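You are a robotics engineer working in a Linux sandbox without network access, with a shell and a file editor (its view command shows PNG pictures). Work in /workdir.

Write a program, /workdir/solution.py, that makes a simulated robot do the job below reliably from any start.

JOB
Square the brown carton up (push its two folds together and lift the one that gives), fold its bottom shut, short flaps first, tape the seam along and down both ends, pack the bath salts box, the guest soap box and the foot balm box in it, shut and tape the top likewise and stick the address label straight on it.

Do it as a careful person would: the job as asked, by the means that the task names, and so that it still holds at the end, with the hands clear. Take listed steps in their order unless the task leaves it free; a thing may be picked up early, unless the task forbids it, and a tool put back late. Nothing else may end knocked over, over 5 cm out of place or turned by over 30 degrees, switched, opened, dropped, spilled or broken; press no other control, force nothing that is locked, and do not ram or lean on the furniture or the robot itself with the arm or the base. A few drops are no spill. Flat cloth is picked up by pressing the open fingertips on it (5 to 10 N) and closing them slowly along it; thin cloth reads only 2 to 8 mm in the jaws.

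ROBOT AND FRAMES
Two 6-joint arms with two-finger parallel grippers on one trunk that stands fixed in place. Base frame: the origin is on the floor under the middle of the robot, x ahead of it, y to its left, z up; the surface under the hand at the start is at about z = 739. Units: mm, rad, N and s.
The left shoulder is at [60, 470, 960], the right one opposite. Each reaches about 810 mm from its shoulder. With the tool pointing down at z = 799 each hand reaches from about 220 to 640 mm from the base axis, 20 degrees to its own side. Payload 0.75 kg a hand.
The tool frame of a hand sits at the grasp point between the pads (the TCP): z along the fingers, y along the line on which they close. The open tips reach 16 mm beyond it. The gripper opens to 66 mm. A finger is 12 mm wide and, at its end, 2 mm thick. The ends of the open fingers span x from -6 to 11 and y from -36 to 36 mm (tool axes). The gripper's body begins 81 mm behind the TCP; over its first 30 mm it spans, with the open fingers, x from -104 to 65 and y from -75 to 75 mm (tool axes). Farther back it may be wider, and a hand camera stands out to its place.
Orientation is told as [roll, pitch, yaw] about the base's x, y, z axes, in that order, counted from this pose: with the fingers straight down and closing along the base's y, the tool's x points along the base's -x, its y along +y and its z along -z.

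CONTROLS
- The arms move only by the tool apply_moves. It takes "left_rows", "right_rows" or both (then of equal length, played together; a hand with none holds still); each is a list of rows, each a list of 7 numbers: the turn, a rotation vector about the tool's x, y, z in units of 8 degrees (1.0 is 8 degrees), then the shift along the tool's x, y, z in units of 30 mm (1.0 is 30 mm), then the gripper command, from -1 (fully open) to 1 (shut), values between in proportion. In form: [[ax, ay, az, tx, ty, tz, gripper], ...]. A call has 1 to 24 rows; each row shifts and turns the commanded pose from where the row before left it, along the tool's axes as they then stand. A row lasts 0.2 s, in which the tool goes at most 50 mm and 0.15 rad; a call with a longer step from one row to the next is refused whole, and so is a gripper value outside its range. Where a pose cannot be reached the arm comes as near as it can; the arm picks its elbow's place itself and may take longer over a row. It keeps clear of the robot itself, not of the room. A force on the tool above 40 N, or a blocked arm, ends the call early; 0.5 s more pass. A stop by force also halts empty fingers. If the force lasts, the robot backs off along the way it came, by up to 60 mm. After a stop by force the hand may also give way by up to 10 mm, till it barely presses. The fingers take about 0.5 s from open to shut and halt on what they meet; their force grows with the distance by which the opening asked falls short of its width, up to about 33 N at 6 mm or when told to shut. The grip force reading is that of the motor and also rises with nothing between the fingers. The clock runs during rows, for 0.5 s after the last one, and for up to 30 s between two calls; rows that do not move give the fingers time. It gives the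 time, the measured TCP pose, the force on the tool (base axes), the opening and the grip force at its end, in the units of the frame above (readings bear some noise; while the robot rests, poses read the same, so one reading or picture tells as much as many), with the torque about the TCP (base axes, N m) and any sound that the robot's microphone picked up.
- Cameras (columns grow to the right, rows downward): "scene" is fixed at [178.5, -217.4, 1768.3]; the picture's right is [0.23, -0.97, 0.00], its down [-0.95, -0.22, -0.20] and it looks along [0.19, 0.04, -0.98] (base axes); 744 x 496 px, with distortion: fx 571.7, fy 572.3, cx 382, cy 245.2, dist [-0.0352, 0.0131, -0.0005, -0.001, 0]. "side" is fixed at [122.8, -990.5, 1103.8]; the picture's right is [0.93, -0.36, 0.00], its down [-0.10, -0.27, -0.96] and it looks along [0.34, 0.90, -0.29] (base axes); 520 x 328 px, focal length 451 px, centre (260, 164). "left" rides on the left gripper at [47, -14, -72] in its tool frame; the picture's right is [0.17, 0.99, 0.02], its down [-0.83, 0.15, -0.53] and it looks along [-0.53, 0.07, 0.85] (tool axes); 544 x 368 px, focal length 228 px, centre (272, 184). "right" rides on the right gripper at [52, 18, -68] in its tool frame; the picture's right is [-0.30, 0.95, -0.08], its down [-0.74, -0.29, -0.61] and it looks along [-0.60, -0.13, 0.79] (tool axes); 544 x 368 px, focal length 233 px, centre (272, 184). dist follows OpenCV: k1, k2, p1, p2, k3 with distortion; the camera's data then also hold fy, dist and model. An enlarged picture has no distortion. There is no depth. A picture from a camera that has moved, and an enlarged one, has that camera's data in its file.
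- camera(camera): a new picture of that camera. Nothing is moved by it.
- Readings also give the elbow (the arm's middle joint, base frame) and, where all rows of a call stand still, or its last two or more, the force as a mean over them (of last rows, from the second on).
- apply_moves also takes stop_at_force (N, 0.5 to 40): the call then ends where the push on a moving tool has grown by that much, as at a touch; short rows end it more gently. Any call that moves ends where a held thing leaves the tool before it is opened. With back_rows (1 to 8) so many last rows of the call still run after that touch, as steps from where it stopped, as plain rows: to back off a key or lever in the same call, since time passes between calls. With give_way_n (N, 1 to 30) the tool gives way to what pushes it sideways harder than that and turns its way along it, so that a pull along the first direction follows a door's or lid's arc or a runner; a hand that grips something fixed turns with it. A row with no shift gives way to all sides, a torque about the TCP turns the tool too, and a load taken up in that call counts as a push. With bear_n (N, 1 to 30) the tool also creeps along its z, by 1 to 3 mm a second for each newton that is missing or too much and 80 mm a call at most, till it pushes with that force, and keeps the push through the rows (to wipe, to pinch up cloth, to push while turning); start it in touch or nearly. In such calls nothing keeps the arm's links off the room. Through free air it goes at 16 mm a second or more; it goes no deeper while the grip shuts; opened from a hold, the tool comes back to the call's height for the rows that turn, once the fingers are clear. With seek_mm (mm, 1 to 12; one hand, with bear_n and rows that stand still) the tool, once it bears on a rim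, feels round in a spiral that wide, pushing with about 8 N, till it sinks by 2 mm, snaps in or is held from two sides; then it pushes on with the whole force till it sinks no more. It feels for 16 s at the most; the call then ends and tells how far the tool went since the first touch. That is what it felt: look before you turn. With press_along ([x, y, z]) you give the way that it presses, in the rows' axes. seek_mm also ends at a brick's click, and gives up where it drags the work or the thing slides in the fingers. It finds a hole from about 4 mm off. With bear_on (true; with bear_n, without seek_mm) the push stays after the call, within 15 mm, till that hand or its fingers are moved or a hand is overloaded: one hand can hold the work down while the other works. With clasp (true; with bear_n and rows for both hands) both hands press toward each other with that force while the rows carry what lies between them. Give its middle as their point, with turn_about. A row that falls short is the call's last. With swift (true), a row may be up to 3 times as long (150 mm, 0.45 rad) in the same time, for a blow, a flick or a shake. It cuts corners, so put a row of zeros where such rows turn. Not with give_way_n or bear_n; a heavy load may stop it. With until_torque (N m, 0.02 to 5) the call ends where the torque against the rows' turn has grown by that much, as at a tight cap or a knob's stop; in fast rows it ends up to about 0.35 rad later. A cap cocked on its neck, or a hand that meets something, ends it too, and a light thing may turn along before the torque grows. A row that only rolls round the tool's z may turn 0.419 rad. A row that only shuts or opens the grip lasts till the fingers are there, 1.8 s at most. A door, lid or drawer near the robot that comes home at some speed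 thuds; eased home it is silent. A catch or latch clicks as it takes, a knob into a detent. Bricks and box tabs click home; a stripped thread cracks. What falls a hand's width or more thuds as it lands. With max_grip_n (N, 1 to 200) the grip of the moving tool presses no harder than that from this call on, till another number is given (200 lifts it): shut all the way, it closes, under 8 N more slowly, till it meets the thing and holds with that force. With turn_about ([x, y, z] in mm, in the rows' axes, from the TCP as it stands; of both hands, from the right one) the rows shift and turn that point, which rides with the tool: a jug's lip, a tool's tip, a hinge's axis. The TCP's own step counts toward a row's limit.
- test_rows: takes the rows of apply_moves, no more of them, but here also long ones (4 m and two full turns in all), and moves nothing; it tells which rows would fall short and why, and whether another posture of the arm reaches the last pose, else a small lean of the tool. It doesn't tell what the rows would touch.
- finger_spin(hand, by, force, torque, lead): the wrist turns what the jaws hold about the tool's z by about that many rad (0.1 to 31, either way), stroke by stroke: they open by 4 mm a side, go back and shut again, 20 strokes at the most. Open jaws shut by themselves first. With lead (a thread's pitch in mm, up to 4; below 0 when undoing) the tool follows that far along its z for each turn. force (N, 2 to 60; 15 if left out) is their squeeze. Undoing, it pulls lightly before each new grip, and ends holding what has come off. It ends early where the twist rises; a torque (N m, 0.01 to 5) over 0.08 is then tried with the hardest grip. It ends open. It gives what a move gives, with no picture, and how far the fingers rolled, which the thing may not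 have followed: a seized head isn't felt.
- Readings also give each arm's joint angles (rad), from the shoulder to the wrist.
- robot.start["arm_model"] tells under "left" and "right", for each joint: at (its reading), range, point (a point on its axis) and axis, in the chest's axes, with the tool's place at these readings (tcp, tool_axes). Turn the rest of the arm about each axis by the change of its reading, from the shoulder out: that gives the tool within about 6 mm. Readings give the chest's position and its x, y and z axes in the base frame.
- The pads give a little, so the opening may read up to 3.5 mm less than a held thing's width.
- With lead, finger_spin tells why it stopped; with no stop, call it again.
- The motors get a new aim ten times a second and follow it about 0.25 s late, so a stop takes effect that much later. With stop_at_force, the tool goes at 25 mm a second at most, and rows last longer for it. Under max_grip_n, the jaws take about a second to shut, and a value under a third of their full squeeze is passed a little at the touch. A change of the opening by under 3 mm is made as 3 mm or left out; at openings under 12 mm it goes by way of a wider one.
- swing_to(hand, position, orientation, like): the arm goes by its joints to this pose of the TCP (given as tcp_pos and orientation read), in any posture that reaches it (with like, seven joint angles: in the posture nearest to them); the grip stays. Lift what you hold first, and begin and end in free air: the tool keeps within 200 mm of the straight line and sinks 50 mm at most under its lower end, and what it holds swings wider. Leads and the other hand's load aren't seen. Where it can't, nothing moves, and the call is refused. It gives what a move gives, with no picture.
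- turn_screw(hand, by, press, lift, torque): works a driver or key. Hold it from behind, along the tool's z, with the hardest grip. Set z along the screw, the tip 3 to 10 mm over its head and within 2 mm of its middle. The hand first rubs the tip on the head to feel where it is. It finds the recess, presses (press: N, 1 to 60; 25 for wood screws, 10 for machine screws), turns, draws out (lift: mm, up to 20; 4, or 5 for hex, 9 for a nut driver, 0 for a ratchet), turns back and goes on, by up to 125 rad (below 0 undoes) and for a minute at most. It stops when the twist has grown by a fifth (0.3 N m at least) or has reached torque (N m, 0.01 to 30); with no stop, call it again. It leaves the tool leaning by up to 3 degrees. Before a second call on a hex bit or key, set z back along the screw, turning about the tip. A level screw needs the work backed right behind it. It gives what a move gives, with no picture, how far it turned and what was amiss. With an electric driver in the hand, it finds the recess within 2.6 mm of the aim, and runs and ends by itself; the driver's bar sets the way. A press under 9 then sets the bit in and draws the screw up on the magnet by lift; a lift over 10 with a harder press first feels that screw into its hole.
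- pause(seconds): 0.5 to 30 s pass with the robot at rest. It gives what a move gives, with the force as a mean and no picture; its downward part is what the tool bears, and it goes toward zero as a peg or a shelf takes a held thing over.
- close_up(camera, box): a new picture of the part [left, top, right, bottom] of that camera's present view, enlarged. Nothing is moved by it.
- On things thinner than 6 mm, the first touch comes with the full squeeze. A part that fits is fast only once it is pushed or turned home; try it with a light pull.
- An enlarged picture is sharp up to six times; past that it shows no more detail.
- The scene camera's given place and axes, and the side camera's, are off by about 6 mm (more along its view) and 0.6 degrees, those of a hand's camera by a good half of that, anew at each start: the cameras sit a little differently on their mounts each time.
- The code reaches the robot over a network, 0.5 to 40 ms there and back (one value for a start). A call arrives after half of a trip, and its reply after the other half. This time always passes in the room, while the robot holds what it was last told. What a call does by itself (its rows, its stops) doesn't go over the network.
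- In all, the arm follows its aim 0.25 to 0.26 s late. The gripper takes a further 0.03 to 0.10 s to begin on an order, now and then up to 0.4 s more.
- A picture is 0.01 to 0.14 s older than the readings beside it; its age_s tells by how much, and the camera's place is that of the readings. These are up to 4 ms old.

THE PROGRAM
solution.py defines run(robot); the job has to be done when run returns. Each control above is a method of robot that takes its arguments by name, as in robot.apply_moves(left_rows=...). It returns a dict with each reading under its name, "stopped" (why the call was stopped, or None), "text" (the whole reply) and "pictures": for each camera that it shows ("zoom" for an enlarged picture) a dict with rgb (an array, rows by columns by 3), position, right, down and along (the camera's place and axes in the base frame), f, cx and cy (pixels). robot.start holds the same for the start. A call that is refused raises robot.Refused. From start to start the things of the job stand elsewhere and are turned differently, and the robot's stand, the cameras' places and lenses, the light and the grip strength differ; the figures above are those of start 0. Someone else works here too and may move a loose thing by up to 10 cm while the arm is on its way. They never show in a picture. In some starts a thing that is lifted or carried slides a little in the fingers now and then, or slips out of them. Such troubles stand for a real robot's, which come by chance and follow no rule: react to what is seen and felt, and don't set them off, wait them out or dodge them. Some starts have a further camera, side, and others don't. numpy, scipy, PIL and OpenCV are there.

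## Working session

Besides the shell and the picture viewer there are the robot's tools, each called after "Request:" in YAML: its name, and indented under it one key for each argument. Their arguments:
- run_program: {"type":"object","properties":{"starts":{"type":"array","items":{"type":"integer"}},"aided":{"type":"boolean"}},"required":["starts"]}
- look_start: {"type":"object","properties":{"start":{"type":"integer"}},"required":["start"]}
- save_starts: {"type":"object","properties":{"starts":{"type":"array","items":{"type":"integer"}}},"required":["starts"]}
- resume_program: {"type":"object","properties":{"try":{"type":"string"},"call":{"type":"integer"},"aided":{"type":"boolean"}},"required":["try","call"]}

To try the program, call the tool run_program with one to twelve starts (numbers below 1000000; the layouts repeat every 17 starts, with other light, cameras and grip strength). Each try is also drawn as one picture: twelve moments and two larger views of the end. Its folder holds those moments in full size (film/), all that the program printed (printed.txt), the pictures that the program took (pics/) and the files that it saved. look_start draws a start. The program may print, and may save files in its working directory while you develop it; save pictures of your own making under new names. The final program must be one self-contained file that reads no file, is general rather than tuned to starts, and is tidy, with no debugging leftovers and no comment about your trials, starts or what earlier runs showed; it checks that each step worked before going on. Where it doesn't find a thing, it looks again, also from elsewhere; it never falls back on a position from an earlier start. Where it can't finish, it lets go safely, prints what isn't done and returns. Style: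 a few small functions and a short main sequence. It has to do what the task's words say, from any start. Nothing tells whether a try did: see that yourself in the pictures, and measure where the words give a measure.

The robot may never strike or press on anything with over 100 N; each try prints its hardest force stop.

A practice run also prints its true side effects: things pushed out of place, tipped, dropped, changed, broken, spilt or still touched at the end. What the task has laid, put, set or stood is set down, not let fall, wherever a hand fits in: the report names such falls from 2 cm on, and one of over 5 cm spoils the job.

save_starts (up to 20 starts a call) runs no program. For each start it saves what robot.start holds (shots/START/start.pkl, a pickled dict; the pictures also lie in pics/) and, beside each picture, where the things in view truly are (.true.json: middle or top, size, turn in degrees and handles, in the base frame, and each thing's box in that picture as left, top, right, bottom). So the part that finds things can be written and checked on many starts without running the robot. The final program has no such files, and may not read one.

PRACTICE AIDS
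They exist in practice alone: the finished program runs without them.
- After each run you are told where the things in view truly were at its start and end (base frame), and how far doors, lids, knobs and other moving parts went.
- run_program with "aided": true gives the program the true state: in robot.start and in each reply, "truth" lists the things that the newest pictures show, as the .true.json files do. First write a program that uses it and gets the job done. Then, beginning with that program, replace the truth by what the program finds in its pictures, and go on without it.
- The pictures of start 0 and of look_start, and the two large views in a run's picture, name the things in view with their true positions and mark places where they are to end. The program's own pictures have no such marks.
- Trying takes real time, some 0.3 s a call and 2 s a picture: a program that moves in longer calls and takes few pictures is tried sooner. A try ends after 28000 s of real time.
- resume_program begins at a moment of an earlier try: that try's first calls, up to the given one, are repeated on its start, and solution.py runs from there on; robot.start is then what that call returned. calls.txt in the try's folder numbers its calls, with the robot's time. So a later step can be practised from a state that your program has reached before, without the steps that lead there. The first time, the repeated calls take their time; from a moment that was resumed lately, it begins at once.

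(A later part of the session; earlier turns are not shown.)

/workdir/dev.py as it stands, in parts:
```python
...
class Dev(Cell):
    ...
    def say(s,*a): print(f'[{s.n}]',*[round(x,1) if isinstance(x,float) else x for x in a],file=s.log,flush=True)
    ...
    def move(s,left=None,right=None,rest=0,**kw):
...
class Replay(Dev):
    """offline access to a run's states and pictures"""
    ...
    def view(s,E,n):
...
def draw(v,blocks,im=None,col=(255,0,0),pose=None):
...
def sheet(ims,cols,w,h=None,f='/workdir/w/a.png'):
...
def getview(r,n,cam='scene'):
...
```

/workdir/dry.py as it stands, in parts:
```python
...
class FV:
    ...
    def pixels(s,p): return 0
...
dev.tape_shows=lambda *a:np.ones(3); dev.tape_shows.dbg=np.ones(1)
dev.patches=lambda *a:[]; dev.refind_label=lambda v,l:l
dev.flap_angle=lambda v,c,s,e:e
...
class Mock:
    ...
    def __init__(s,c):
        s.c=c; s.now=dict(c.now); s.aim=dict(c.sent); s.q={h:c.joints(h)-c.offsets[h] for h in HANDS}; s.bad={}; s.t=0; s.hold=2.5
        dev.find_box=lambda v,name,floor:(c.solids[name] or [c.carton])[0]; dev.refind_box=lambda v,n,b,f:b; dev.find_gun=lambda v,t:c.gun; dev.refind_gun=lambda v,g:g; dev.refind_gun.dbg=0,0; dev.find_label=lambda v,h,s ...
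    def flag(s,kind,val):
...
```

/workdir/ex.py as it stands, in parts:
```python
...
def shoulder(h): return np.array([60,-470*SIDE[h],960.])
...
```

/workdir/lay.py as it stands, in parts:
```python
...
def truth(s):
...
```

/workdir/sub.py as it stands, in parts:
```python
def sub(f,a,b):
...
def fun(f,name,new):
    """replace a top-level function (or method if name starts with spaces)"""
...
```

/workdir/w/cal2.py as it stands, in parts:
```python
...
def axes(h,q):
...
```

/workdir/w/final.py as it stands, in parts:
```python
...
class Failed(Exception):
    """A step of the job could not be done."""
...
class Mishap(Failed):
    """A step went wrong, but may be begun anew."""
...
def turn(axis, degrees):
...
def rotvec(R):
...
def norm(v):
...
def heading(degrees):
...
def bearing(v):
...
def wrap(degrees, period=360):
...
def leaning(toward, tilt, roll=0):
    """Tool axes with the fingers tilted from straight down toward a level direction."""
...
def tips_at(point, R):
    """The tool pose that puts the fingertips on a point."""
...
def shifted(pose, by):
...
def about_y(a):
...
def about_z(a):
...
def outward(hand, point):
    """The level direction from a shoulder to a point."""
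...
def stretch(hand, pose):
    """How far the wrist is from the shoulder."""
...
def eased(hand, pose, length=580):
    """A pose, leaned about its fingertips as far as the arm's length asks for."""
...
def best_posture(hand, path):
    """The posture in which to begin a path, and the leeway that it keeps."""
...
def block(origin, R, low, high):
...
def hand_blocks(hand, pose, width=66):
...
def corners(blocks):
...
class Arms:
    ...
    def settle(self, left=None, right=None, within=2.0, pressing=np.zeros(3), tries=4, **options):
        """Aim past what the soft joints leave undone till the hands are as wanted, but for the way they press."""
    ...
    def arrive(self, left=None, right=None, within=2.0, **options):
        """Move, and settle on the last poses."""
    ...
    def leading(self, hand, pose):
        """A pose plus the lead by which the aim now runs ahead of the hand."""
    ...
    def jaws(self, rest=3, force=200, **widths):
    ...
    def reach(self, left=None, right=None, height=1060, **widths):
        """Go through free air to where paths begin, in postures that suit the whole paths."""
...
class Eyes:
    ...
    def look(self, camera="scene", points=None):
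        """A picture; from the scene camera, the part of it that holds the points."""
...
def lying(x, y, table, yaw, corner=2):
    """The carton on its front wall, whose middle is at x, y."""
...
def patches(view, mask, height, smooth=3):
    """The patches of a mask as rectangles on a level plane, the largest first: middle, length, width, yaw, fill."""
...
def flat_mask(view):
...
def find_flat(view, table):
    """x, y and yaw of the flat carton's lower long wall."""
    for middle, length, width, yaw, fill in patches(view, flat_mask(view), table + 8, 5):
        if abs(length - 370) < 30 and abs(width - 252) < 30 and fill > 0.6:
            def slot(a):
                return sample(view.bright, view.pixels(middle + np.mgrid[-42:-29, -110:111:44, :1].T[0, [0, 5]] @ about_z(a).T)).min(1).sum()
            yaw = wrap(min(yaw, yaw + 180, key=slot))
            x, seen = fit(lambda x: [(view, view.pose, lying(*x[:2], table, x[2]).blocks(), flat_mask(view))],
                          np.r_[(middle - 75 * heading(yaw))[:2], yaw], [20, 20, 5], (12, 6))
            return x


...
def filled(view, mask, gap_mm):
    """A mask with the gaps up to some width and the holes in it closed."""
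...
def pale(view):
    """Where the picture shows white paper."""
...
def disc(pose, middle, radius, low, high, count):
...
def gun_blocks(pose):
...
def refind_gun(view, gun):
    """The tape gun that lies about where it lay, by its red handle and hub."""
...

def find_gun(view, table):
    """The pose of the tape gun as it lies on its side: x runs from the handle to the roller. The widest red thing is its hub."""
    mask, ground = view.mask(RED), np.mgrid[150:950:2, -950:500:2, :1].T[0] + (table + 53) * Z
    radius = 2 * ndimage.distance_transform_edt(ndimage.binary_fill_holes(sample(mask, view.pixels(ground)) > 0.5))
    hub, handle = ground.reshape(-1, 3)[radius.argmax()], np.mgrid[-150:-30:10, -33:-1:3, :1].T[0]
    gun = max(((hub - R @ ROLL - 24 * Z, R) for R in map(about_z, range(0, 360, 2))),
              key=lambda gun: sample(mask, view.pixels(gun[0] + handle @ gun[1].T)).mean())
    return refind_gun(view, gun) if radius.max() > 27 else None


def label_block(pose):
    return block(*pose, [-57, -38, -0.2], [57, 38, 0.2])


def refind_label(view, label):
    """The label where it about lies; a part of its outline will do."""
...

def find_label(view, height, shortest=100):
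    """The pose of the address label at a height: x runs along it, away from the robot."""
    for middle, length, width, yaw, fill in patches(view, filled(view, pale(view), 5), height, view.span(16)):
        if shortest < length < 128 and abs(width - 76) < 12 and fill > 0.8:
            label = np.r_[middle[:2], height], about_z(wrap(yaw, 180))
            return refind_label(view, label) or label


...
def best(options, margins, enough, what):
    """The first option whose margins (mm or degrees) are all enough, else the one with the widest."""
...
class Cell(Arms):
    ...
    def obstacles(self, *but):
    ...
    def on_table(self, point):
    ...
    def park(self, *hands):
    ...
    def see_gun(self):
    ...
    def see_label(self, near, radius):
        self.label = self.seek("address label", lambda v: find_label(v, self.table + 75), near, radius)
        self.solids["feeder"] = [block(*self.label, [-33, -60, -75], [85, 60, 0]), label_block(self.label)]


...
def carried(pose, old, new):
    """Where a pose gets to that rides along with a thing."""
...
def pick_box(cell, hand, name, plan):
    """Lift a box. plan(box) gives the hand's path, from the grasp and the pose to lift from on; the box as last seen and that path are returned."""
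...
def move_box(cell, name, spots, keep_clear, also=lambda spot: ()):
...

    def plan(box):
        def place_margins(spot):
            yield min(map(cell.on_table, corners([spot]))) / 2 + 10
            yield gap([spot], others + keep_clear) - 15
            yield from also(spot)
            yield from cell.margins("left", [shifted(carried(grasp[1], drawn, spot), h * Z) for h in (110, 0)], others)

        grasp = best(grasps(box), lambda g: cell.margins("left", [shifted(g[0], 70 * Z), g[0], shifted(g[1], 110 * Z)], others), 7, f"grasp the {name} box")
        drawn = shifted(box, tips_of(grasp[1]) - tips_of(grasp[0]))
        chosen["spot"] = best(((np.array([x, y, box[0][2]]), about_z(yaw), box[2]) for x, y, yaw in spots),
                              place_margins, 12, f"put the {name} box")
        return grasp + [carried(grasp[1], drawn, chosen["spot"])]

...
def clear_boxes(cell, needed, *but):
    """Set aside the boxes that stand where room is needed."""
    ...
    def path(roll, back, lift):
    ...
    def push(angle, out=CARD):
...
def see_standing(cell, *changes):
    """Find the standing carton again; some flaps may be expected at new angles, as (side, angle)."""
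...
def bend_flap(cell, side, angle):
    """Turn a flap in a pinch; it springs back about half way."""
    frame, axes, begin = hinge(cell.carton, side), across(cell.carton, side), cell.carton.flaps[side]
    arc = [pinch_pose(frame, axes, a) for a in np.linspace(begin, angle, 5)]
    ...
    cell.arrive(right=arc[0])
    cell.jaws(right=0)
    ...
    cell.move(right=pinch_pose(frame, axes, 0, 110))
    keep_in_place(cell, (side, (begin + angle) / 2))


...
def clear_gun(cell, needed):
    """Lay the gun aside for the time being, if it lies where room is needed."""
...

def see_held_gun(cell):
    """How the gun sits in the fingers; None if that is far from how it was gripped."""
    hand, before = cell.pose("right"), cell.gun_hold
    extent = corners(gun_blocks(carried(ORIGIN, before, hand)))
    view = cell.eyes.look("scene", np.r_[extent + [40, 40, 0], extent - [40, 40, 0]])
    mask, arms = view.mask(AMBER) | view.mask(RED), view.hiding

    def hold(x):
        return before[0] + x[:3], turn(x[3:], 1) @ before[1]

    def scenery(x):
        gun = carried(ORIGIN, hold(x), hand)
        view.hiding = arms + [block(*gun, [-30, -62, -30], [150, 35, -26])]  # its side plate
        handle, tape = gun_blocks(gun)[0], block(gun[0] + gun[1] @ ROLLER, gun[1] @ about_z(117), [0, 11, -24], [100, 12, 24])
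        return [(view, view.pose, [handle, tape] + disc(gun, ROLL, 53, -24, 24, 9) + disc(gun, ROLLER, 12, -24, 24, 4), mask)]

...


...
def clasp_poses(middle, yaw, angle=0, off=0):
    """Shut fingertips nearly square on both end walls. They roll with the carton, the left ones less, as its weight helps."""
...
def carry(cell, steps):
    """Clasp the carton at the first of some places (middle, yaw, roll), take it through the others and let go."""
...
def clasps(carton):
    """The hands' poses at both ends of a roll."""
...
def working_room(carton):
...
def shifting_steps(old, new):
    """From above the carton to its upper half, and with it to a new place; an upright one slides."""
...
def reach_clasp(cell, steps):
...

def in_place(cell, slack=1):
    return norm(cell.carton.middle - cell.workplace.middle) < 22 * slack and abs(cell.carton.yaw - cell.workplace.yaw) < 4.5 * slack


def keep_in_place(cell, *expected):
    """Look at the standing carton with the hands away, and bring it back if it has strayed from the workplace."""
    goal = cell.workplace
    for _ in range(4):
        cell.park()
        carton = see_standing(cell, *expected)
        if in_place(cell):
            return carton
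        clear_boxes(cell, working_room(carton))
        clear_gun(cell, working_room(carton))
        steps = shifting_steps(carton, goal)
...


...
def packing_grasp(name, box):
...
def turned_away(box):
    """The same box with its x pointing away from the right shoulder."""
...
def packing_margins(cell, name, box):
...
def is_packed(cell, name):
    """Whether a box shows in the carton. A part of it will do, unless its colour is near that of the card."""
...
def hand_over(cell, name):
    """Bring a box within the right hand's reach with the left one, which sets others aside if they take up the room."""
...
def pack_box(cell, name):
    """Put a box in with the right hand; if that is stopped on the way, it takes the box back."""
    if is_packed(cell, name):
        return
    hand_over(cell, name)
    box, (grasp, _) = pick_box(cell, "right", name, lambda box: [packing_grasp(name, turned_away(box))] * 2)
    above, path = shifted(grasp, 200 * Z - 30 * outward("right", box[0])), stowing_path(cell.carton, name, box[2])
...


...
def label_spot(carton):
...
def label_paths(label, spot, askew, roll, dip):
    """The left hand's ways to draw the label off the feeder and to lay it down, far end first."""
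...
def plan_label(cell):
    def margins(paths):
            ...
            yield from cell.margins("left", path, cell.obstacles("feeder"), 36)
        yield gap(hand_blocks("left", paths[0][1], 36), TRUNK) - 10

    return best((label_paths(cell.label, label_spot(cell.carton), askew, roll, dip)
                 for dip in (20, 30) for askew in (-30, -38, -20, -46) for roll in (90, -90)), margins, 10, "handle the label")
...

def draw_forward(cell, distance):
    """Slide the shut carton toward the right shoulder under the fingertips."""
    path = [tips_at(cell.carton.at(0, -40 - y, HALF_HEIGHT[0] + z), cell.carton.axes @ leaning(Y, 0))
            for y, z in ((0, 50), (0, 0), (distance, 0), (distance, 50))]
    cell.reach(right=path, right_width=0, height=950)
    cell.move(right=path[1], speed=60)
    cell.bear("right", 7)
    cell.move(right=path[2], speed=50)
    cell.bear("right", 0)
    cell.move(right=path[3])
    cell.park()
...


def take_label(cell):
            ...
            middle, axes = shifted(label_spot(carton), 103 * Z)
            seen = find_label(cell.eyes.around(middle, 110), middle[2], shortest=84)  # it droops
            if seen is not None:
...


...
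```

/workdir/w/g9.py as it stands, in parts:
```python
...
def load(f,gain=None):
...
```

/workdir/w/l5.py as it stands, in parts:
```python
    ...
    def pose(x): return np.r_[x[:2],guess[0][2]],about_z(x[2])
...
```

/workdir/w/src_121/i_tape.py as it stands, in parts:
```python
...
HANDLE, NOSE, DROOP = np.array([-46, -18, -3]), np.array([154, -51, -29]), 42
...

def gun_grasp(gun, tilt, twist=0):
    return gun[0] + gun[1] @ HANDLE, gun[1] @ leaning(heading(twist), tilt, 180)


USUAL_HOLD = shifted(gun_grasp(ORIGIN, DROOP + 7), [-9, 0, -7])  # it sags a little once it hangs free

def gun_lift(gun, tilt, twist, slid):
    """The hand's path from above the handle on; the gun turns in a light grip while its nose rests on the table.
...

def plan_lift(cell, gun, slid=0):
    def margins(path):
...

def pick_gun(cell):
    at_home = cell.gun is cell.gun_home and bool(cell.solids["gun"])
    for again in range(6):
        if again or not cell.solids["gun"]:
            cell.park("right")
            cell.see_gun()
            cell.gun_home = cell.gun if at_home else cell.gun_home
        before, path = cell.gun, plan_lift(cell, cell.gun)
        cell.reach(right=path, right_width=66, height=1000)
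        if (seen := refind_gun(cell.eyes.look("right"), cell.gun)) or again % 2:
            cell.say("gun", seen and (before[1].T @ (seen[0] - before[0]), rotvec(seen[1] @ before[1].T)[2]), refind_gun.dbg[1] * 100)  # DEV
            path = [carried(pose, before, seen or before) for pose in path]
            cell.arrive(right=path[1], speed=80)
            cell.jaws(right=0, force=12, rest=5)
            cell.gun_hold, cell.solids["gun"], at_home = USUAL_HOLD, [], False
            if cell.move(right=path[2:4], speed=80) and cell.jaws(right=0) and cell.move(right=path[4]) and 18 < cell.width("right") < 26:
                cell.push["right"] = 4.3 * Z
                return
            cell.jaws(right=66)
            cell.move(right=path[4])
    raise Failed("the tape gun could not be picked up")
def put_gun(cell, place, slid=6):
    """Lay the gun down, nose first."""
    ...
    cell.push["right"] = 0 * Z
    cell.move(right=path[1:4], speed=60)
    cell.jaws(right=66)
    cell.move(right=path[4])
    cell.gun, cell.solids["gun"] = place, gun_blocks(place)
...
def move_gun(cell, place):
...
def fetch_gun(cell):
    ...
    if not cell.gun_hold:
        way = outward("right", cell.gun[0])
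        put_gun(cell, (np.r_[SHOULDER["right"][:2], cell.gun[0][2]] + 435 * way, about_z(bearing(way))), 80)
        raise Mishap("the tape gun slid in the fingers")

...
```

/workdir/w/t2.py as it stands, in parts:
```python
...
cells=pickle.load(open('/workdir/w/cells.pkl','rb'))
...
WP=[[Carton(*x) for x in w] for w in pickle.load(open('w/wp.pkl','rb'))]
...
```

View /workdir/w/a.png

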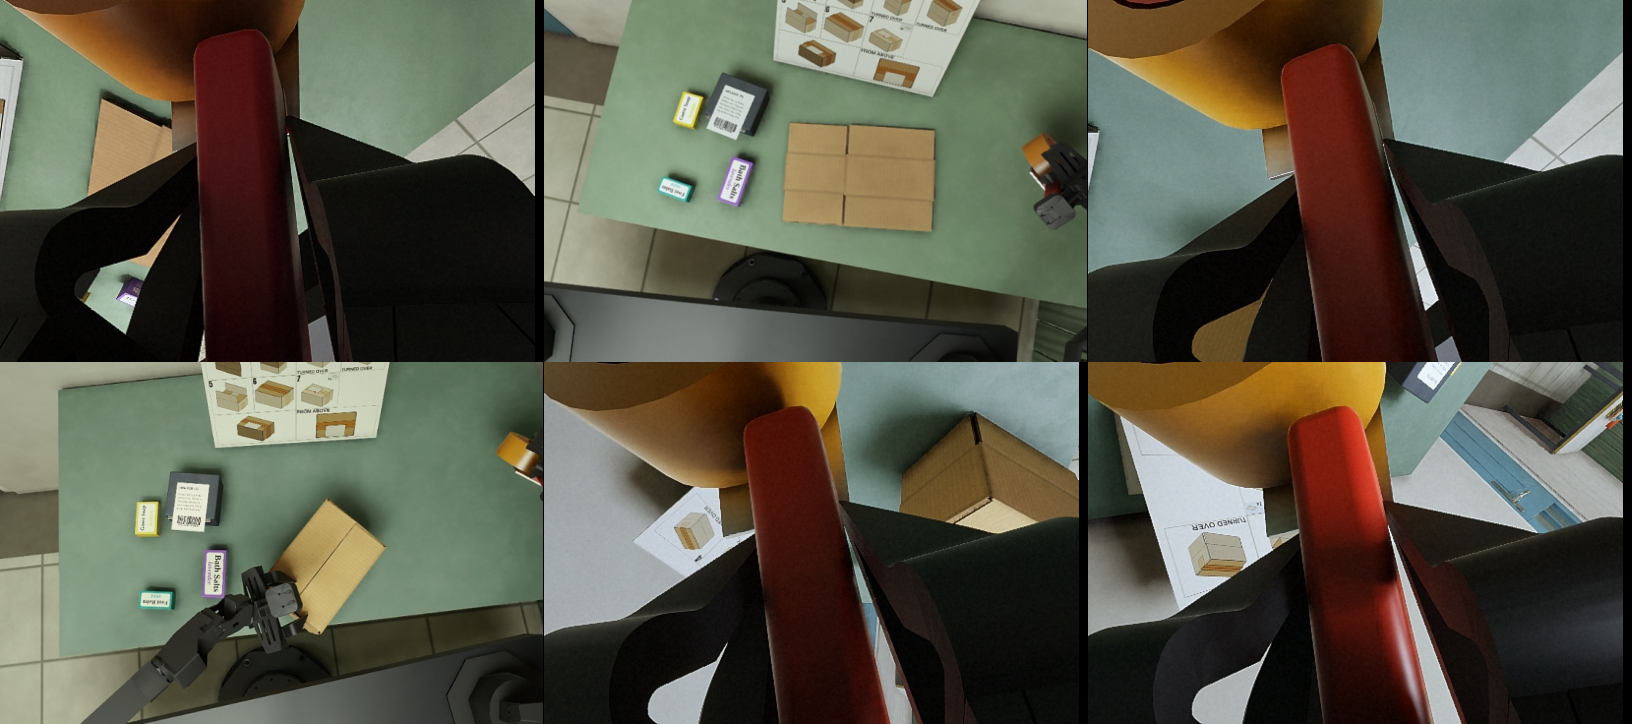

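```bash
cd /workdir; python3 - <<'E'
from sub import *
# --- label sight
fun('c3_find','label_block','''def label_blocks(pose, droop=0):
    """The label; held by one end, it droops."""
    at, blocks = pose[0] - 57 * pose[1][:, 0], []
    for length, share in (24, 0), (20, 0.45), (25, 0.8), (45, 1):
        R = pose[1] @ about_y(share * droop)
        blocks.append(block(at, R, [0, -38, -0.2], [length, 38, 0.2]))
        at = at + length * R[:, 0]
    return blocks
''')
fun('c3_find','refind_label','''def refind_label(view, label, droop=0):
    """The label where it about is; a part of its outline will do."""
    mask, height = filled(view, pale(view), 5), label[0][2]
    x, seen = fit(lambda x: [(view, view.pose, label_blocks((np.r_[x[:2], height], about_z(x[2])), droop), mask)],
                  [*label[0][:2], bearing(label[1][:, 0])], [10, 10, 5], (6 + droop / 2, 6, 3), step=3)
    refind_label.dbg = seen  # DEV
    return (np.r_[x[:2], height], about_z(wrap(x[2], 180))) if seen[0] > 0.3 else None
''')
sub('c3_find','def find_label(view, height, shortest=100):','def find_label(view, height, droop=0):')
sub('c3_find','if shortest < length < 128 and abs(width - 76) < 12 and','if 100 - droop < length < 128 and abs(width - 76) < 12 and')
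sub('c3_find','''            label = np.r_[middle[:2], height], about_z(wrap(yaw, 180))
            return refind_label(view, label) or label''','''            label = middle + droop / 2 * heading(wrap(yaw, 180)), about_z(wrap(yaw, 180))
            return refind_label(view, label, droop) or label''')
sub('c3_find','''            x, seen = fit(lambda x: [(view, view.pose, lying(*x[:2], table, x[2]).blocks(), flat_mask(view))],
                          np.r_[(middle - 75 * heading(yaw))[:2], yaw], [20, 20, 5], (12, 6))
            return x''','''            return fit(lambda x: [(view, view.pose, lying(*x[:2], table, x[2]).blocks(), flat_mask(view))],
                       np.r_[(middle - 75 * heading(yaw))[:2], yaw], [20, 20, 5], (12, 6))[0]''')
sub('e_cell','[85, 60, 0]), label_block(self.label)]','[85, 60, 0]), block(*self.label, [-57, -38, -1], [57, 38, 0])]')
sub('l_label','middle[2], shortest=84)  # it droops','middle[2], droop=20)')
# --- carton shift
sub('j_flip','''def in_place(cell, slack=1):''','''def shift_carton(cell, goal):
    carton = cell.carton
    clear_boxes(cell, working_room(carton))
    clear_gun(cell, working_room(carton))
    steps = shifting_steps(carton, goal)
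    reach_clasp(cell, steps)
    carry(cell, steps[1:])
    cell.move(*clasp_poses(*shifting_steps(goal, carton)[0]))
    cell.carton = goal._replace(flaps=carton.flaps)


def in_place(cell, slack=1):''')
fun('j_flip','keep_in_place','''def keep_in_place(cell, *expected):
    """Look at the standing carton with the hands away, and bring it back if it has strayed from the workplace."""
    for _ in range(4):
        cell.park()
        carton = see_standing(cell, *expected)
        if in_place(cell):
            return carton
        shift_carton(cell, cell.workplace)
    raise Failed("the carton would not stay in its place")
''')
# --- packing
sub('k_pack','''    if is_packed(cell, name):
        return
    hand_over(cell, name)
    box, (grasp, _) = pick_box(cell, "right", name, lambda box: [packing_grasp(name, turned_away(box))] * 2)''','''    def plan(box):
        if min(packing_margins(cell, name, box)) < -9:
            raise Mishap(f"the {name} box has got out of reach")
        return [packing_grasp(name, turned_away(box))] * 2

    if is_packed(cell, name):
        return
    hand_over(cell, name)
    box, (grasp, _) = pick_box(cell, "right", name, plan)''')
E
grep -n "label_block(" src/*.py dry.py dev.py; sed -n 70,100p dry.py; cat > w/l6.py <<'E'
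import sys; sys.path[:0]=['/workdir','/workdir/w']
from t2 import *
for k in range(17):
    c=cells[k]; c.gun_home=c.gun; W=WP[k][1]._replace(flaps=(90,)*8); c.carton=W
    for n in BOXES: c.solids[n]=[]
    take,lay=plan_label(c); H=hand_blocks('left',take[1],36); room=gap(H,W.blocks()); out=''
    if room<20:
        for dx,dy,da in (0,-20,0),(0,-40,0),(0,-60,0),(20,-20,0),(20,-40,0),(0,-20,8),(0,-40,8),(-20,-50,0):
            N=W._replace(middle=W.at(dx,dy,0),axes=about_z(da)@W.axes)
            out+='\n   %d %d %d: room %d tab %d %d clasp %s'%(dx,dy,da,gap(H,N.blocks()),c.on_table(N.at(-110,-75,0)),c.on_table(N.middle),[(int(best_posture(h,[p])[1]),int(stretch(h,p)),int(gap(hand_blocks(h,p,0),c.obstacles()))) for h,p in clasps(N)[2:]])
    print(k,W.middle[:2],round(W.yaw),c.label[0][:2],round(room),out)
E
python3 w/l6.py
```

```text
def layout(k):
    b=Dev.__new__(Dev); b.__dict__.update(pickle.load(open('/workdir/w/cells.pkl','rb'))[k].__dict__); b.eyes.arms=b; b.gun_home=b.gun
    b.n=1; b.log=open('log.txt','w'); return f'{k}: '+go(b)
if __name__=='__main__':
    import solution, multiprocessing
    m=re.search(r"harness\(body,\('(\w+)',(\d+)\)",open('/workdir/solution.py').read())
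    if m and len(sys.argv)<2: print(go(Dev(None,(m[1],int(m[2])))))
    else:
        for r in multiprocessing.Pool(2).imap(layout,[int(a) for a in sys.argv[1:]] or range(17)): print(r)
0 [ 415. -165.] -50 [499.  56.] -7 
   0 -20 0: room -7 tab 92 209 clasp [(20, 414, 1), (7, 534, 37)]
   0 -40 0: room -7 tab 74 192 clasp [(20, 420, -13), (9, 519, 18)]
   0 -60 0: room -7 tab 56 174 clasp [(19, 427, -28), (11, 504, 11)]
   20 -20 0: room -3 tab 101 219 clasp [(19, 433, 13), (4, 546, 40)]
   20 -40 0: room -3 tab 83 201 clasp [(18, 438, 0), (7, 532, 21)]
   0 -20 8: room -7 tab 84 209 clasp [(19, 427, -35), (0, 572, 21)]
   0 -40 8: room -8 tab 66 192 clasp [(18, 435, -50), (2, 556, 38)]
   -20 -50 0: room -11 tab 56 174 clasp [(21, 406, -33), (12, 499, 16)]
1 [ 415. -165.] -52 [554. 130.] 127 
2 [ 415. -165.] -52 [580.  77.] 106 
3 [ 415. -165.] -50 [525. 125.] 96 
4 [ 395. -175.] -54 [503.  50.] 98 
5 [ 415. -165.] -52 [619.  83.] 123 
6 [ 415. -165.] -50 [653. 134.] 38 
7 [ 415. -165.] -52 [550.  89.] 135 
8 [ 415. -165.] -50 [503. 329.] 317 
9 [ 405. -165.] -52 [652.  77.] 143 
10 [ 415. -165.] -52 [553. -10.] 20 
11 [ 405. -165.] -54 [570. -74.] -39 
   0 -20 0: room -43 tab 35 168 clasp [(19, 409, 8), (10, 506, 28)]
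   0 -40 0: room -28 tab 22 155 clasp [(19, 413, -7), (12, 490, 39)]
   0 -60 0: room -8 tab 9 142 clasp [(19, 418, -22), (14, 475, 51)]
   20 -20 0: room -26 tab 50 183 clasp [(18, 428, 19), (8, 517, 11)]
   20 -40 0: room -28 tab 38 170 clasp [(17, 432, 4), (10, 502, 23)]
   0 -20 8: room -37 tab 35 168 clasp [(19, 417, -30), (4, 544, 0)]
   0 -40 8: room -17 tab 22 155 clasp [(18, 424, -45), (7, 528, 11)]
   -20 -50 0: room -18 tab 0 133 clasp [(20, 397, -26), (14, 471, 61)]
12 [ 415. -165.] -52 [581. 201.] 201 
13 [ 415. -165.] -52 [632. 103.] 189 
14 [ 415. -165.] -52 [527.  10.] -35 
   0 -20 0: room -29 tab 22 144 clasp [(19, 415, 8), (7, 525, 100)]
   0 -40 0: room -25 tab 5 127 clasp [(19, 419, -6), (9, 510, 85)]
   0 -60 0: room -17 tab -11 110 clasp [(18, 425, -21), (12, 495, 76)]
   20 -20 0: room -25 tab 33 155 clasp [(17, 433, 20), (5, 537, 87)]
   20 -40 0: room -25 tab 16 138 clasp [(17, 438, 5), (8, 522, 72)]
   0 -20 8: room -27 tab 16 144 clasp [(18, 424, -28), (0, 564, 90)]
   0 -40 8: room -21 tab 0 127 clasp [(18, 431, -44), (3, 548, 109)]
   -20 -50 0: room -26 tab -13 108 clasp [(20, 404, -25), (12, 490, 98)]
15 [ 395. -175.] -56 [618.  88.] 146 
16 [ 415. -165.] -50 [586.  53.] 10 
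   0 -20 0: room 9 tab 38 168 clasp [(20, 414, 1), (7, 534, 25)]
   0 -40 0: room 19 tab 23 153 clasp [(20, 420, -13), (9, 518, 12)]
   0 -60 0: room 37 tab 9 139 clasp [(19, 427, -27), (11, 504, 6)]
   20 -20 0: room 29 tab 52 182 clasp [(19, 433, 14), (4, 546, 28)]
   20 -40 0: room 34 tab 37 167 clasp [(18, 438, 0), (7, 531, 10)]
   0 -20 8: room 11 tab 35 168 clasp [(19, 427, -35), (0, 571, 53)]
   0 -40 8: room 28 tab 21 153 clasp [(19, 434, -50), (2, 556, 45)]
   -20 -50 0: room 18 tab 2 132 clasp [(21, 405, -32), (12, 499, 9)]
```

```bash
cd /workdir; cat > w/l6.py <<'E'
import sys; sys.path[:0]=['/workdir','/workdir/w']
from t2 import *
def one(k):
    c=cells[k]; c.gun_home=c.gun; W=WP[k][1]._replace(flaps=(90,)*8); c.carton=W
    for n in BOXES: c.solids[n]=[]
    out=f'{k} label {c.label[0][:2]} {bearing(c.label[1][:,0]):.0f}'
    for dip,askew,roll in [(20,a,r) for a in (-20,-30,-38,-46,-56) for r in (90,-90)]:
        take=label_paths(c.label,label_spot(W),askew,roll,dip)[0]; H=hand_blocks('left',take[1],36)
        m=min(592-max(stretch('left',p) for p in take),*c.margins('left',take,c.obstacles('feeder'),36),gap(H,TRUNK)-10)
        if m<0: continue
        def margins(N):
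            yield gap(H,N.blocks())-8
            yield c.on_table(N.at(-110,-75,0))+25
            yield gap(N.blocks(),c.obstacles())
            for h,p in clasps(N)[2:]:
                yield gap(hand_blocks(h,p,0),c.obstacles('gun'))-4
                yield 3*best_posture(h,[p])[1]+3
            lay=label_paths(c.label,label_spot(N),askew,roll,dip)[1]
            yield 592-max(stretch('left',p) for p in lay)
            yield from c.margins('left',lay,c.obstacles('feeder'),36)
        t=time.time()
        try:
            N=best((W._replace(middle=W.at(x,y,0),axes=about_z(a)@W.axes) for x,y,a in sorted(itertools.product(range(0,121,15),range(-90,1,15),range(-20,5,4)),key=lambda s:norm(np.multiply(s,[1,1,3])))),margins,10,'x')
            out+=f'\n  {askew} {roll} m {m:.0f} room {gap(H,W.blocks()):.0f} -> {W.axes.T@(N.middle-W.middle)} {N.yaw:.0f} {np.array(list(margins(N))[:9])} {time.time()-t:.1f}s'
        except NoRoom: out+=f'\n  {askew} {roll} none'
    return out
for r in multiprocessing.Pool(2).imap(one,(0,11,14,16,10)): print(r)
E
OMP_NUM_THREADS=1 python3 w/l6.py
```

```text
0 label [499.  56.] 38
  -20 90 m 11 room -12 -> [ 75. -45.   0.] -50 [  7. 130. 106.  25.  41.  50.   5.   7.   5.] 0.8s
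  -20 -90 m 12 room -22 -> [45.  0.  0.] -54 [ 13. 160.  61.  32.  55.  41.  10.  34.  15.] 0.2s
  -30 90 m 15 room -7 -> [ 60. -45.   0.] -50 [ 18. 123. 115.  16.  46.  58.  12.  12.  14.] 0.3s
  -30 -90 m 14 room -9 -> [30.  0.  0.] -54 [ 15. 153.  62.  36.  59.  49.  16.  32.  19.] 0.1s
  -38 90 m 17 room -2 -> [ 30. -30.   0.] -54 [ 10. 127.  92.  28.  57.  74.  28.  18.  15.] 0.1s
  -38 -90 m 16 room 5 -> [15.  0.  0.] -54 [ 14. 146.  62.  40.  63.  56.  22.  29.  18.] 0.1s
  -46 90 m 19 room 10 -> [15.  0.  0.] -54 [ 15. 146.  62.  40.  63.  56.  22.  11.  12.] 0.0s
  -46 -90 m 19 room 20 -> [0. 0. 0.] -50 [ 12. 135.  70.  12.  66.  43.  16.  37.  18.] 0.0s
  -56 90 m 16 room 21 -> [0. 0. 0.] -50 [ 13. 135.  70.  12.  66.  43.  16.  12.  11.] 0.0s
  -56 -90 m 18 room 26 -> [0. 0. 0.] -50 [ 18. 135.  70.  12.  66.  43.  16.   8.  10.] 1.1s
11 label [570. -74.] 23
  -38 90 none
  -38 -90 m 5 room -47 -> [ 45. -90.   0.] -58 [-3. 51. 62. -4. 47. 45. 46. -1.  8.] 0.7s
  -46 90 none
  -46 -90 none
  -56 90 none
  -56 -90 none
14 label [527.  10.] 35
  -20 -90 m 0 room -30 -> [ 60. -90.   0.] -60 [  3.  29.  86.  28.  40. 198.  45.   2.  11.] 0.9s
  -30 90 none
  -30 -90 m 10 room -35 -> [ 60. -60.   0.] -52 [  1.  45. 103.  10.  42. 137.  21.   7.  12.] 1.0s
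  -38 90 m 14 room -32 -> [ 60. -45.   0.] -48 [ -2.  55. 110.   2.  42. 107.   4.   6.  11.] 0.9s
  -38 -90 m 15 room -28 -> [ 60. -45.   0.] -48 [  9.  55. 110.   2.  42. 107.   4.   3.  10.] 1.0s
  -46 90 m 17 room -24 -> [ 45. -30.   0.] -48 [ 5. 60. 94.  5. 48. 97.  3.  4.  9.] 1.0s
  -46 -90 m 17 room -23 -> [ 45. -30.   0.] -48 [ 9. 60. 94.  5. 48. 97.  3.  1.  8.] 1.1s
  -56 90 m 19 room -14 -> [ 15. -15.   0.] -48 [-2. 56. 77. -2. 57. 92.  8.  6.  8.] 1.1s
  -56 -90 m 18 room -12 -> [ 15. -15.   0.] -48 [-3. 56. 77. -2. 57. 92.  8.  2.  7.] 1.2s
16 label [586.  53.] 12
  -20 90 m 23 room -7 -> [ 30. -15.   0.] -58 [ 12.  93. 126.  60.  58.  82.  33.  42.  18.] 0.1s
  -20 -90 m 23 room 18 -> [ -0. -15.   0.] -54 [ 19.  70. 103.  21.  67.  78.  32.  77.  10.] 0.1s
  -30 90 m 25 room 10 -> [15.  0.  0.] -50 [ 17.  88. 122.  22.  63.  46.  10.  59.  22.] 0.1s
  -30 -90 m 26 room 33 -> [0. 0. 0.] -50 [ 25.  78. 112.  12.  67.  56.  16.  72.  23.] 0.0s
  -38 90 m 26 room 31 -> [0. 0. 0.] -50 [ 23.  78. 112.  12.  67.  56.  16.  59.  24.] 0.0s
  -38 -90 m 26 room 44 -> [0. 0. 0.] -50 [ 36.  78. 112.  12.  67.  56.  16.  56.  23.] 0.0s
  -46 90 m 25 room 51 -> [0. 0. 0.] -50 [ 43.  78. 112.  12.  67.  56.  16.  40.  19.] 0.0s
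  -46 -90 m 24 room 54 -> [0. 0. 0.] -50 [ 46.  78. 112.  12.  67.  56.  16.  37.  18.] 0.0s
  -56 90 m 20 room 74 -> [0. 0. 0.] -50 [ 66.  78. 112.  12.  67.  56.  16.  12.  11.] 0.0s
  -56 -90 m 18 room 72 -> [0. 0. 0.] -50 [ 64.  78. 112.  12.  67.  56.  16.   8.  10.] 1.1s
10 label [553. -10.] -1
  -20 90 m 22 room 4 -> [15. -0.  0.] -52 [11. 90. 57. 28. 59. 33. 12. 69. 12.] 0.0s
  -20 -90 m 23 room 1 -> [15. -0.  0.] -56 [11. 93. 53. 48. 58. 53. 23. 60. 17.] 0.1s
  -30 90 m 24 room 20 -> [0. 0. 0.] -52 [12. 80. 57. 20. 62. 43. 17. 70. 25.] 0.0s
  -30 -90 m 24 room 17 -> [0. 0. 0.] -56 [13. 83. 54. 40. 62. 63. 28. 57. 23.] 0.0s
  -38 90 m 23 room 28 -> [0. 0. 0.] -52 [20. 80. 57. 20. 62. 43. 17. 54. 22.] 0.0s
  -38 -90 m 23 room 29 -> [0. 0. 0.] -52 [21. 80. 57. 20. 62. 43. 17. 51. 21.] 0.0s
  -46 90 m 24 room 36 -> [0. 0. 0.] -52 [28. 80. 57. 20. 62. 43. 17. 34. 17.] 0.0s
  -46 -90 m 23 room 39 -> [0. 0. 0.] -52 [31. 80. 57. 20. 62. 43. 17. 30. 16.] 0.0s
  -56 90 m 21 room 43 -> [ -0. -15.   0.] -52 [47. 69. 72.  8. 61. 54. 23.  6.  8.] 1.2s
  -56 -90 m 19 room 48 -> [ -0. -15.   0.] -52 [51. 69. 72.  8. 61. 54. 23.  2.  7.] 1.4s
```

```bash
cd /workdir; cp w/src_121/j_flip.py src/j_flip.py; python3 - <<'E'
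from sub import *
fun('l_label','draw_forward','''def draw_forward(cell, distance):
    """Hook both fingertips over the shut carton's far edge and slide it toward the right shoulder."""
    path = [tips_at(cell.carton.at(0, WIDE / 2 + CARD + y, HALF_HEIGHT[0] + z), cell.carton.axes @ leaning(Y, 0))
            for y, z in ((24, 40), (24, -12), (11 - distance, -12), (24 - distance, 40))]
    cell.reach(right=path, right_width=66, height=950)
    cell.settle(right=path[0], within=4)
    cell.move(right=[cell.leading("right", pose) for pose in path[1:]], speed=50)
    cell.park()
    cell.carton = cell.carton._replace(middle=cell.carton.at(0, -distance, 0))
''')
sub('l_label','''        yield gap(hand_blocks("left", paths[0][1], 36), TRUNK) - 10
''','''        yield gap(hand_blocks("left", paths[0][1], 36), TRUNK) - 10
        yield gap(hand_blocks("left", paths[0][1], 36), cell.carton.blocks()) / 10 + 9  # it can be moved
''')
# ---- gun
sub('c3_find','''def find_gun(view, table):''','''def fit_gun(view, pose, guess, doubt):
    """Fit pose(numbers) to the gun's red and amber parts, some of which its grey side plate hides."""
    mask, arms = view.mask(AMBER) | view.mask(RED), view.hiding

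    def scenery(x):
        gun = pose(x)
        view.hiding = arms + [block(*gun, [-30, -62, -30], [150, 35, -26])]
        handle, tape = gun_blocks(gun)[0], block(gun[0] + gun[1] @ ROLLER, gun[1] @ about_z(117), [0, 11, -24], [100, 12, 24])
        return [(view, view.pose, [handle, tape] + disc(gun, ROLL, 53, -24, 24, 9) + disc(gun, ROLLER, 12, -24, 24, 4), mask)]

    x, seen = fit(scenery, guess, doubt, (20, 8, 4))
    fit_gun.dbg = scenery(x)[0][2]  # DEV
    view.hiding = arms
    return x, seen[0]


def find_fallen_gun(view, table):
    """The pose of the tape gun if it lies on its other side or stands on edge; its handle is a long red patch."""
    rests = (turn(X, 180), 29), (about_y(-20) @ turn(X, -90), 48), (about_y(-7) @ turn(X, 90), 46)
    rated = [(0.45, None)]
    for middle, length, width, yaw, _ in patches(view, view.mask(RED), table + 30):
        for (attitude, height), end in itertools.product(rests, (0, 180)) if 70 < length < 170 and 15 < width < 50 else ():
            def pose(x):
                return np.r_[x[:2], table + height], about_z(x[2]) @ attitude

            x, seen = fit_gun(view, pose, [*(middle + about_z(yaw + end) @ attitude @ [95, 18, 0])[:2], yaw + end], [15, 15, 8])
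            find_fallen_gun.dbg = getattr(find_fallen_gun, "dbg", []) + [(height, end, x, seen, fit_gun.dbg)]  # DEV
            rated.append((seen, pose(x)))
    return max(rated, key=lambda r: r[0])[1]


def find_gun(view, table):''')
sub('c3_find','return refind_gun(view, gun) if radius.max() > 27 else None','return (radius.max() > 27 and refind_gun(view, gun)) or find_fallen_gun(view, table)')
fun('i_tape','see_held_gun','''def see_held_gun(cell):
    """How the gun sits in the fingers; None if that is far from how it was gripped."""
    hand, before = cell.pose("right"), cell.gun_hold
    extent = corners(gun_blocks(carried(ORIGIN, before, hand)))
    view = cell.eyes.look("scene", np.r_[extent + [40, 40, 0], extent - [40, 40, 0]])

    def hold(x):
        return before[0] + x[:3], turn(x[3:], 1) @ before[1]

    x, seen = max((fit_gun(view, lambda x: carried(ORIGIN, hold(x), hand), [0, 0, 0, 0, droop, 0], [5, 1.5, 4, 1, 8, 1])
                   for droop in (0, -8, 8)), key=lambda result: result[1])
    cell.say("hold", x, seen * 100)  # DEV
    return hold(x) if seen > 0.3 and x[0] > -18 and abs(x[4]) < 15 else None
''')
E
sed -i 's/shortest=0/droop=0/; s/dev.refind_label=lambda v,l:l/dev.refind_label=lambda v,l,d=0:l/' dry.py
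cat > w/g12.py <<'E'
import sys,json; sys.path[:0]=['/workdir','/workdir/w']
from g9 import *
d='/workdir/runs/121_start56/pics/'
g=load(sorted(glob.glob(d+'*scene.png'))[1]).gain; gr=load(sorted(glob.glob(d+'*right.png'))[1]).gain
V=[(load(d+'319_zoom.png',g),732),(load(d+'320_zoom.png',g),732),(load(d+'326_right.png',gr),732)]
r=Replay('112_start22')
V+=[(getview(r,n,c),r.table) for n,c in ((717,'scene'),(718,'scene'),(720,'right'),(723,'right'))]
ims=[]
for v,t in V:
    find_fallen_gun.dbg=[]; t0=time.time(); G=find_gun(v,t)
    print(G and (G[0],G[1][2]),'%.1fs'%(time.time()-t0),[(h,e,int(s*100)) for h,e,x,s,_ in find_fallen_gun.dbg])
    B=max(find_fallen_gun.dbg,key=lambda r:r[3],default=[[]]*5)[4]; im=draw(v,B,col=(255,255,0))
    if B:
        p=v.pixels(corners(B)); a=(p.min(0)-20).clip(0).astype(int); b=(p.max(0)+20).astype(int); im=im[a[1]:b[1],a[0]:b[0]]
    ims.append(im)
print(r.truth['red tape gun'])
sheet(ims,7,230,380)
E
OMP_NUM_THREADS=1 python3 w/g12.py | sed 's/array//g'
```

```text
(([ 550.9, -584.3,  761. ]), ([ 0.,  0., -1.])) 0.6s [(29, 0, 80), (29, 180, 34), (48, 0, 22), (48, 180, 25), (46, 0, 15), (46, 180, 26)]
(([ 550.9, -586.1,  761. ]), ([ 0.,  0., -1.])) 0.6s [(29, 0, 72), (29, 180, 32), (48, 0, 25), (48, 180, 15), (46, 0, 15), (46, 180, 19)]
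(([ 544.7, -580.1,  761. ]), ([ 0.,  0., -1.])) 0.7s [(29, 0, 49), (29, 180, 16), (48, 0, 11), (48, 180, 9), (46, 0, 16), (46, 180, 10)]
(([ 673. , -524. ,  778.6]), ([ 0.3, -0.9,  0. ])) 0.7s [(29, 0, 23), (29, 180, 23), (48, 0, 91), (48, 180, 35), (46, 0, 35), (46, 180, 36)]
(([ 673.3, -524.2,  778.6]), ([ 0.3, -0.9,  0. ])) 0.7s [(29, 0, 24), (29, 180, 23), (48, 0, 90), (48, 180, 20), (46, 0, 32), (46, 180, 25)]
None 0.0s []
None 0.0s []
{'name': 'red tape gun', 'centre': [548.0, -522.0, 1039.0], 'size': [307.0, 125.0, 58.0], 'yaw': -44.0, 'tilt': 68, 'foot_top_z': [874.0, 1203.0], 'handles': [[496.0, -490.0, 1111.0]], 'n': 700}
```

View /workdir/w/a.png

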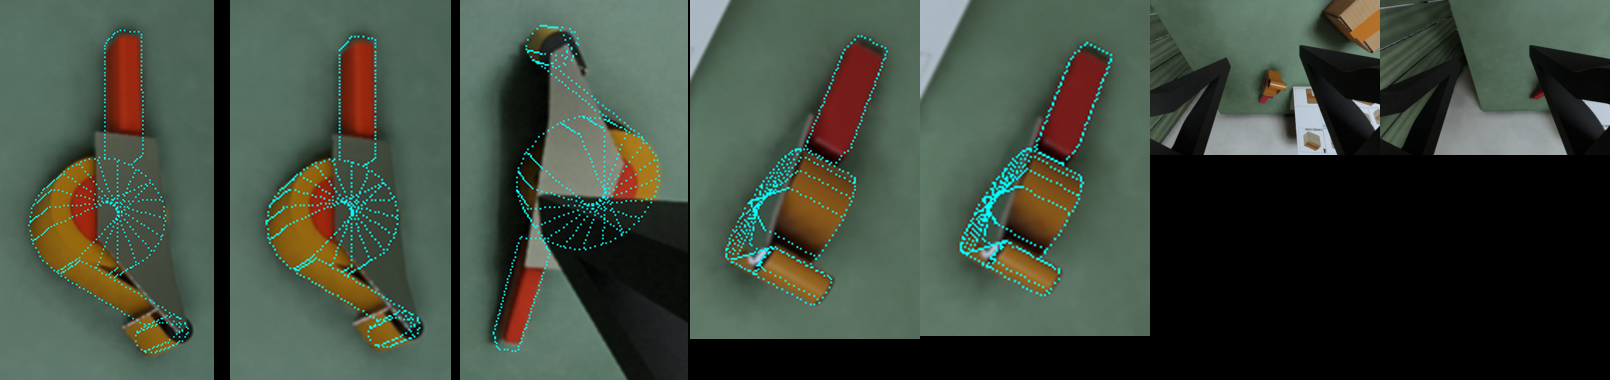

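```bash
cd /workdir; python3 - <<'E'
from sub import *
fun('i_tape','gun_grasp','''def gun_grasp(gun, tilt, twist=0, roll=180):
    return gun[0] + gun[1] @ HANDLE, gun[1] @ leaning(heading(twist), tilt, roll)
''')
fun('i_tape','gun_lift','''def gun_lift(gun, tilt, twist, roll, slid):
    """The hand's path from above the handle on; the gun turns in a light grip while its nose rests on the table.

    The farther it has slid in the fingers, the steeper it hangs."""
    grasp = shifted(gun_grasp(gun, tilt, twist, roll), -slid * gun[1][:, 0])
    path = [shifted(grasp, -70 * grasp[1][:, 2]), grasp]
    for t, lift in (0.33, 0), (0.67, 0), (1, 0), (1, 90 - 0.7 * slid):
        lean = tilt + t * ((0 if slid > 50 else min(tilt, 6)) - tilt)
        place = gun[0] + gun[1] @ (NOSE + about_y(t * (DROOP + slid / 2 - lean)) @ (HANDLE - slid * X - NOSE)) + lift * Z
        beyond = max(0, norm((place - SHOULDER["right"])[:2]) - 560 + lift / 3 + slid)
        path.append((place - t * beyond * outward("right", place), gun_grasp(gun, lean, twist, roll)[1]))
    return path
''')
fun('i_tape','plan_lift','''def plan_lift(cell, gun, slid=0, roll=180):
    def margins(path):
        yield from cell.margins("right", path, cell.obstacles("gun", "trunk"))
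        yield gap(hand_blocks("right", path[1]), TRUNK) - 18

    return best((gun_lift(gun, tilt, twist, roll, slid) for tilt in (0, 10, 20, 28, 36, -12, -24, -36) for twist in (0, 7, -7, 14, -14)),
                margins, 8, "grasp the tape gun")


def lift_gun(cell, path):
    """Take the gun up from where the hand waits over it. Tells whether it came along."""
    cell.arrive(right=path[1], speed=80)
    cell.jaws(right=0, force=12, rest=5)
    cell.gun_hold, cell.solids["gun"] = USUAL_HOLD, []
    if cell.move(right=path[2:-1], speed=80) and cell.jaws(right=0) and cell.move(right=path[-1]) and 18 < cell.width("right") < 26:
        cell.push["right"] = 4.3 * Z
        return True
    cell.jaws(right=66)
    cell.move(right=path[-1])
    return False


def put_hanging_gun(cell, slid):
    """Lay the gun down that hangs by the end of its handle."""
    way = outward("right", cell.gun_home[0] - 40 * Y)
    put_gun(cell, (np.r_[SHOULDER["right"][:2], cell.gun_home[0][2]] + 420 * way, about_z(bearing(way))), slid)


def right_gun(cell):
    """Tip a fallen gun over if it stands on edge; lift it off its wrong side till it hangs plumb."""
    middle, R = cell.gun
    if R[2, 2] > -0.5:
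        path = [eased("right", tips_at(middle + R @ (ROLL + side * Z) + up * Z, DOWN)) for side, up in ((65, 110), (65, 32), (-45, 32), (-45, 110))]
        cell.reach(right=path, right_width=0, height=1000)
        cell.move(right=path[1:], speed=60)
    else:
        path = plan_lift(cell, (middle + R @ (2 * HANDLE * Y), R @ turn(X, 180)), 85, roll=0)
        cell.reach(right=path, right_width=66, height=1000)
        if lift_gun(cell, path):
            put_hanging_gun(cell, 85)
''')
fun('i_tape','pick_gun','''def pick_gun(cell):
    at_home = cell.gun is cell.gun_home
    for again in range(8):
        at_home = at_home and bool(cell.solids["gun"])
        if again or not cell.solids["gun"]:
            cell.park("right")
            cell.see_gun()
            cell.gun_home = cell.gun if at_home else cell.gun_home
        if cell.gun[1][2, 2] < 0.5:
            cell.say("gun fell", cell.gun[0], cell.gun[1][2], bearing(cell.gun[1][:, 0]))  # DEV
            right_gun(cell)
            continue
        before, path = cell.gun, plan_lift(cell, cell.gun)
        cell.reach(right=path, right_width=66, height=1000)
        seen = refind_gun(cell.eyes.look("right"), cell.gun)
        cell.say("gun", seen and (before[1].T @ (seen[0] - before[0]), rotvec(seen[1] @ before[1].T)[2]), refind_gun.dbg[1] * 100)  # DEV
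        if (seen or again % 2) and lift_gun(cell, [carried(pose, before, seen or before) for pose in path]):
            return
    raise Failed("the tape gun could not be picked up")
''')
sub('i_tape','''    cell.move(right=path[1:4], speed=60)
    cell.jaws(right=66)
    cell.move(right=path[4])''','''    cell.move(right=path[1:-1], speed=60)
    cell.jaws(right=66)
    cell.move(right=path[-1])''')
sub('i_tape','''        way = outward("right", cell.gun[0])
        put_gun(cell, (np.r_[SHOULDER["right"][:2], cell.gun[0][2]] + 435 * way, about_z(bearing(way))), 80)
''','''        put_hanging_gun(cell, 76)
''')
E
grep -n "USUAL_HOLD =" src/i_tape.py; cat > solution.py <<'E'
import sys; sys.path.insert(0,'/workdir')
from dev import *
import dev
def body(b):
    rng=np.random.default_rng(int(b.gun[0][0])); out=[]
    for i in range(8):
        k=i%4; A,h=[(np.eye(3),29),(turn(X,180),29),(about_y(-20)@turn(X,-90),48),(turn(X,180),29)][k]
        G=np.array([rng.uniform(420,680),rng.uniform(-650,-420),b.table+h]),about_z(rng.uniform(0,360))@A
        st=[G]
        def fg(v,t):
            g=st[0]
            if g is None: return b.gun
            st[0]=None if abs(g[1][2,2])>.5 else (np.r_[(g[0]-60*g[1][:,2])[:2],b.table+29],about_z(bearing(g[1][:,0])+20)); return g
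        dev.find_gun=fg; b.solids['gun']=[]
        try: move_gun(b,b.gun_home)
        except Failed as e:
            out.append(f'{k} {G[0][:2].round()} {bearing(G[1][:,0]):.0f} {e}'); b.push['right']=0*Z; b.jaws(right=66); b.park()
    print(out)
E
export OMP_NUM_THREADS=1; python3 dry.py 0 2 5 8 11 14 | cut -c1-600
```

```text
14:USUAL_HOLD = shifted(gun_grasp(ORIGIN, DROOP + 7), [-9, 0, -7])  # it sags a little once it hangs free
[]
[]
['1 [ 624. -451.] -170 there is no room to grasp the tape gun']
[]
[]
['0 [ 581. -611.] 70 there is no room to grasp the tape gun', '1 [ 669. -456.] 149 there is no room to grasp the tape gun', '0 [ 619. -534.] -53 there is no room to grasp the tape gun', '2 [ 653. -639.] 62 there is no room to grasp the tape gun']
0: t=437 calls=215 right gun -16 lift_gun:42<right_gun:69; right gun 2 lift_gun:43<right_gun:69 
2: t=423 calls=209 right gun -13 lift_gun:42<pick_gun:89 
5: t=516 calls=235  
8: t=511 calls=231 right gun -4 lift_gun:42<right_gun:69 
11: t=274 calls=132 right leaflet -22 right_gun:64<pick_gun:83; right leaflet -74 right_gun:65<pick_gun:83; right leaflet 1 lift_gun:45<pick_gun:89; right leaflet -47 park:50<pick_gun:78 
14: t=337 calls=179  
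```

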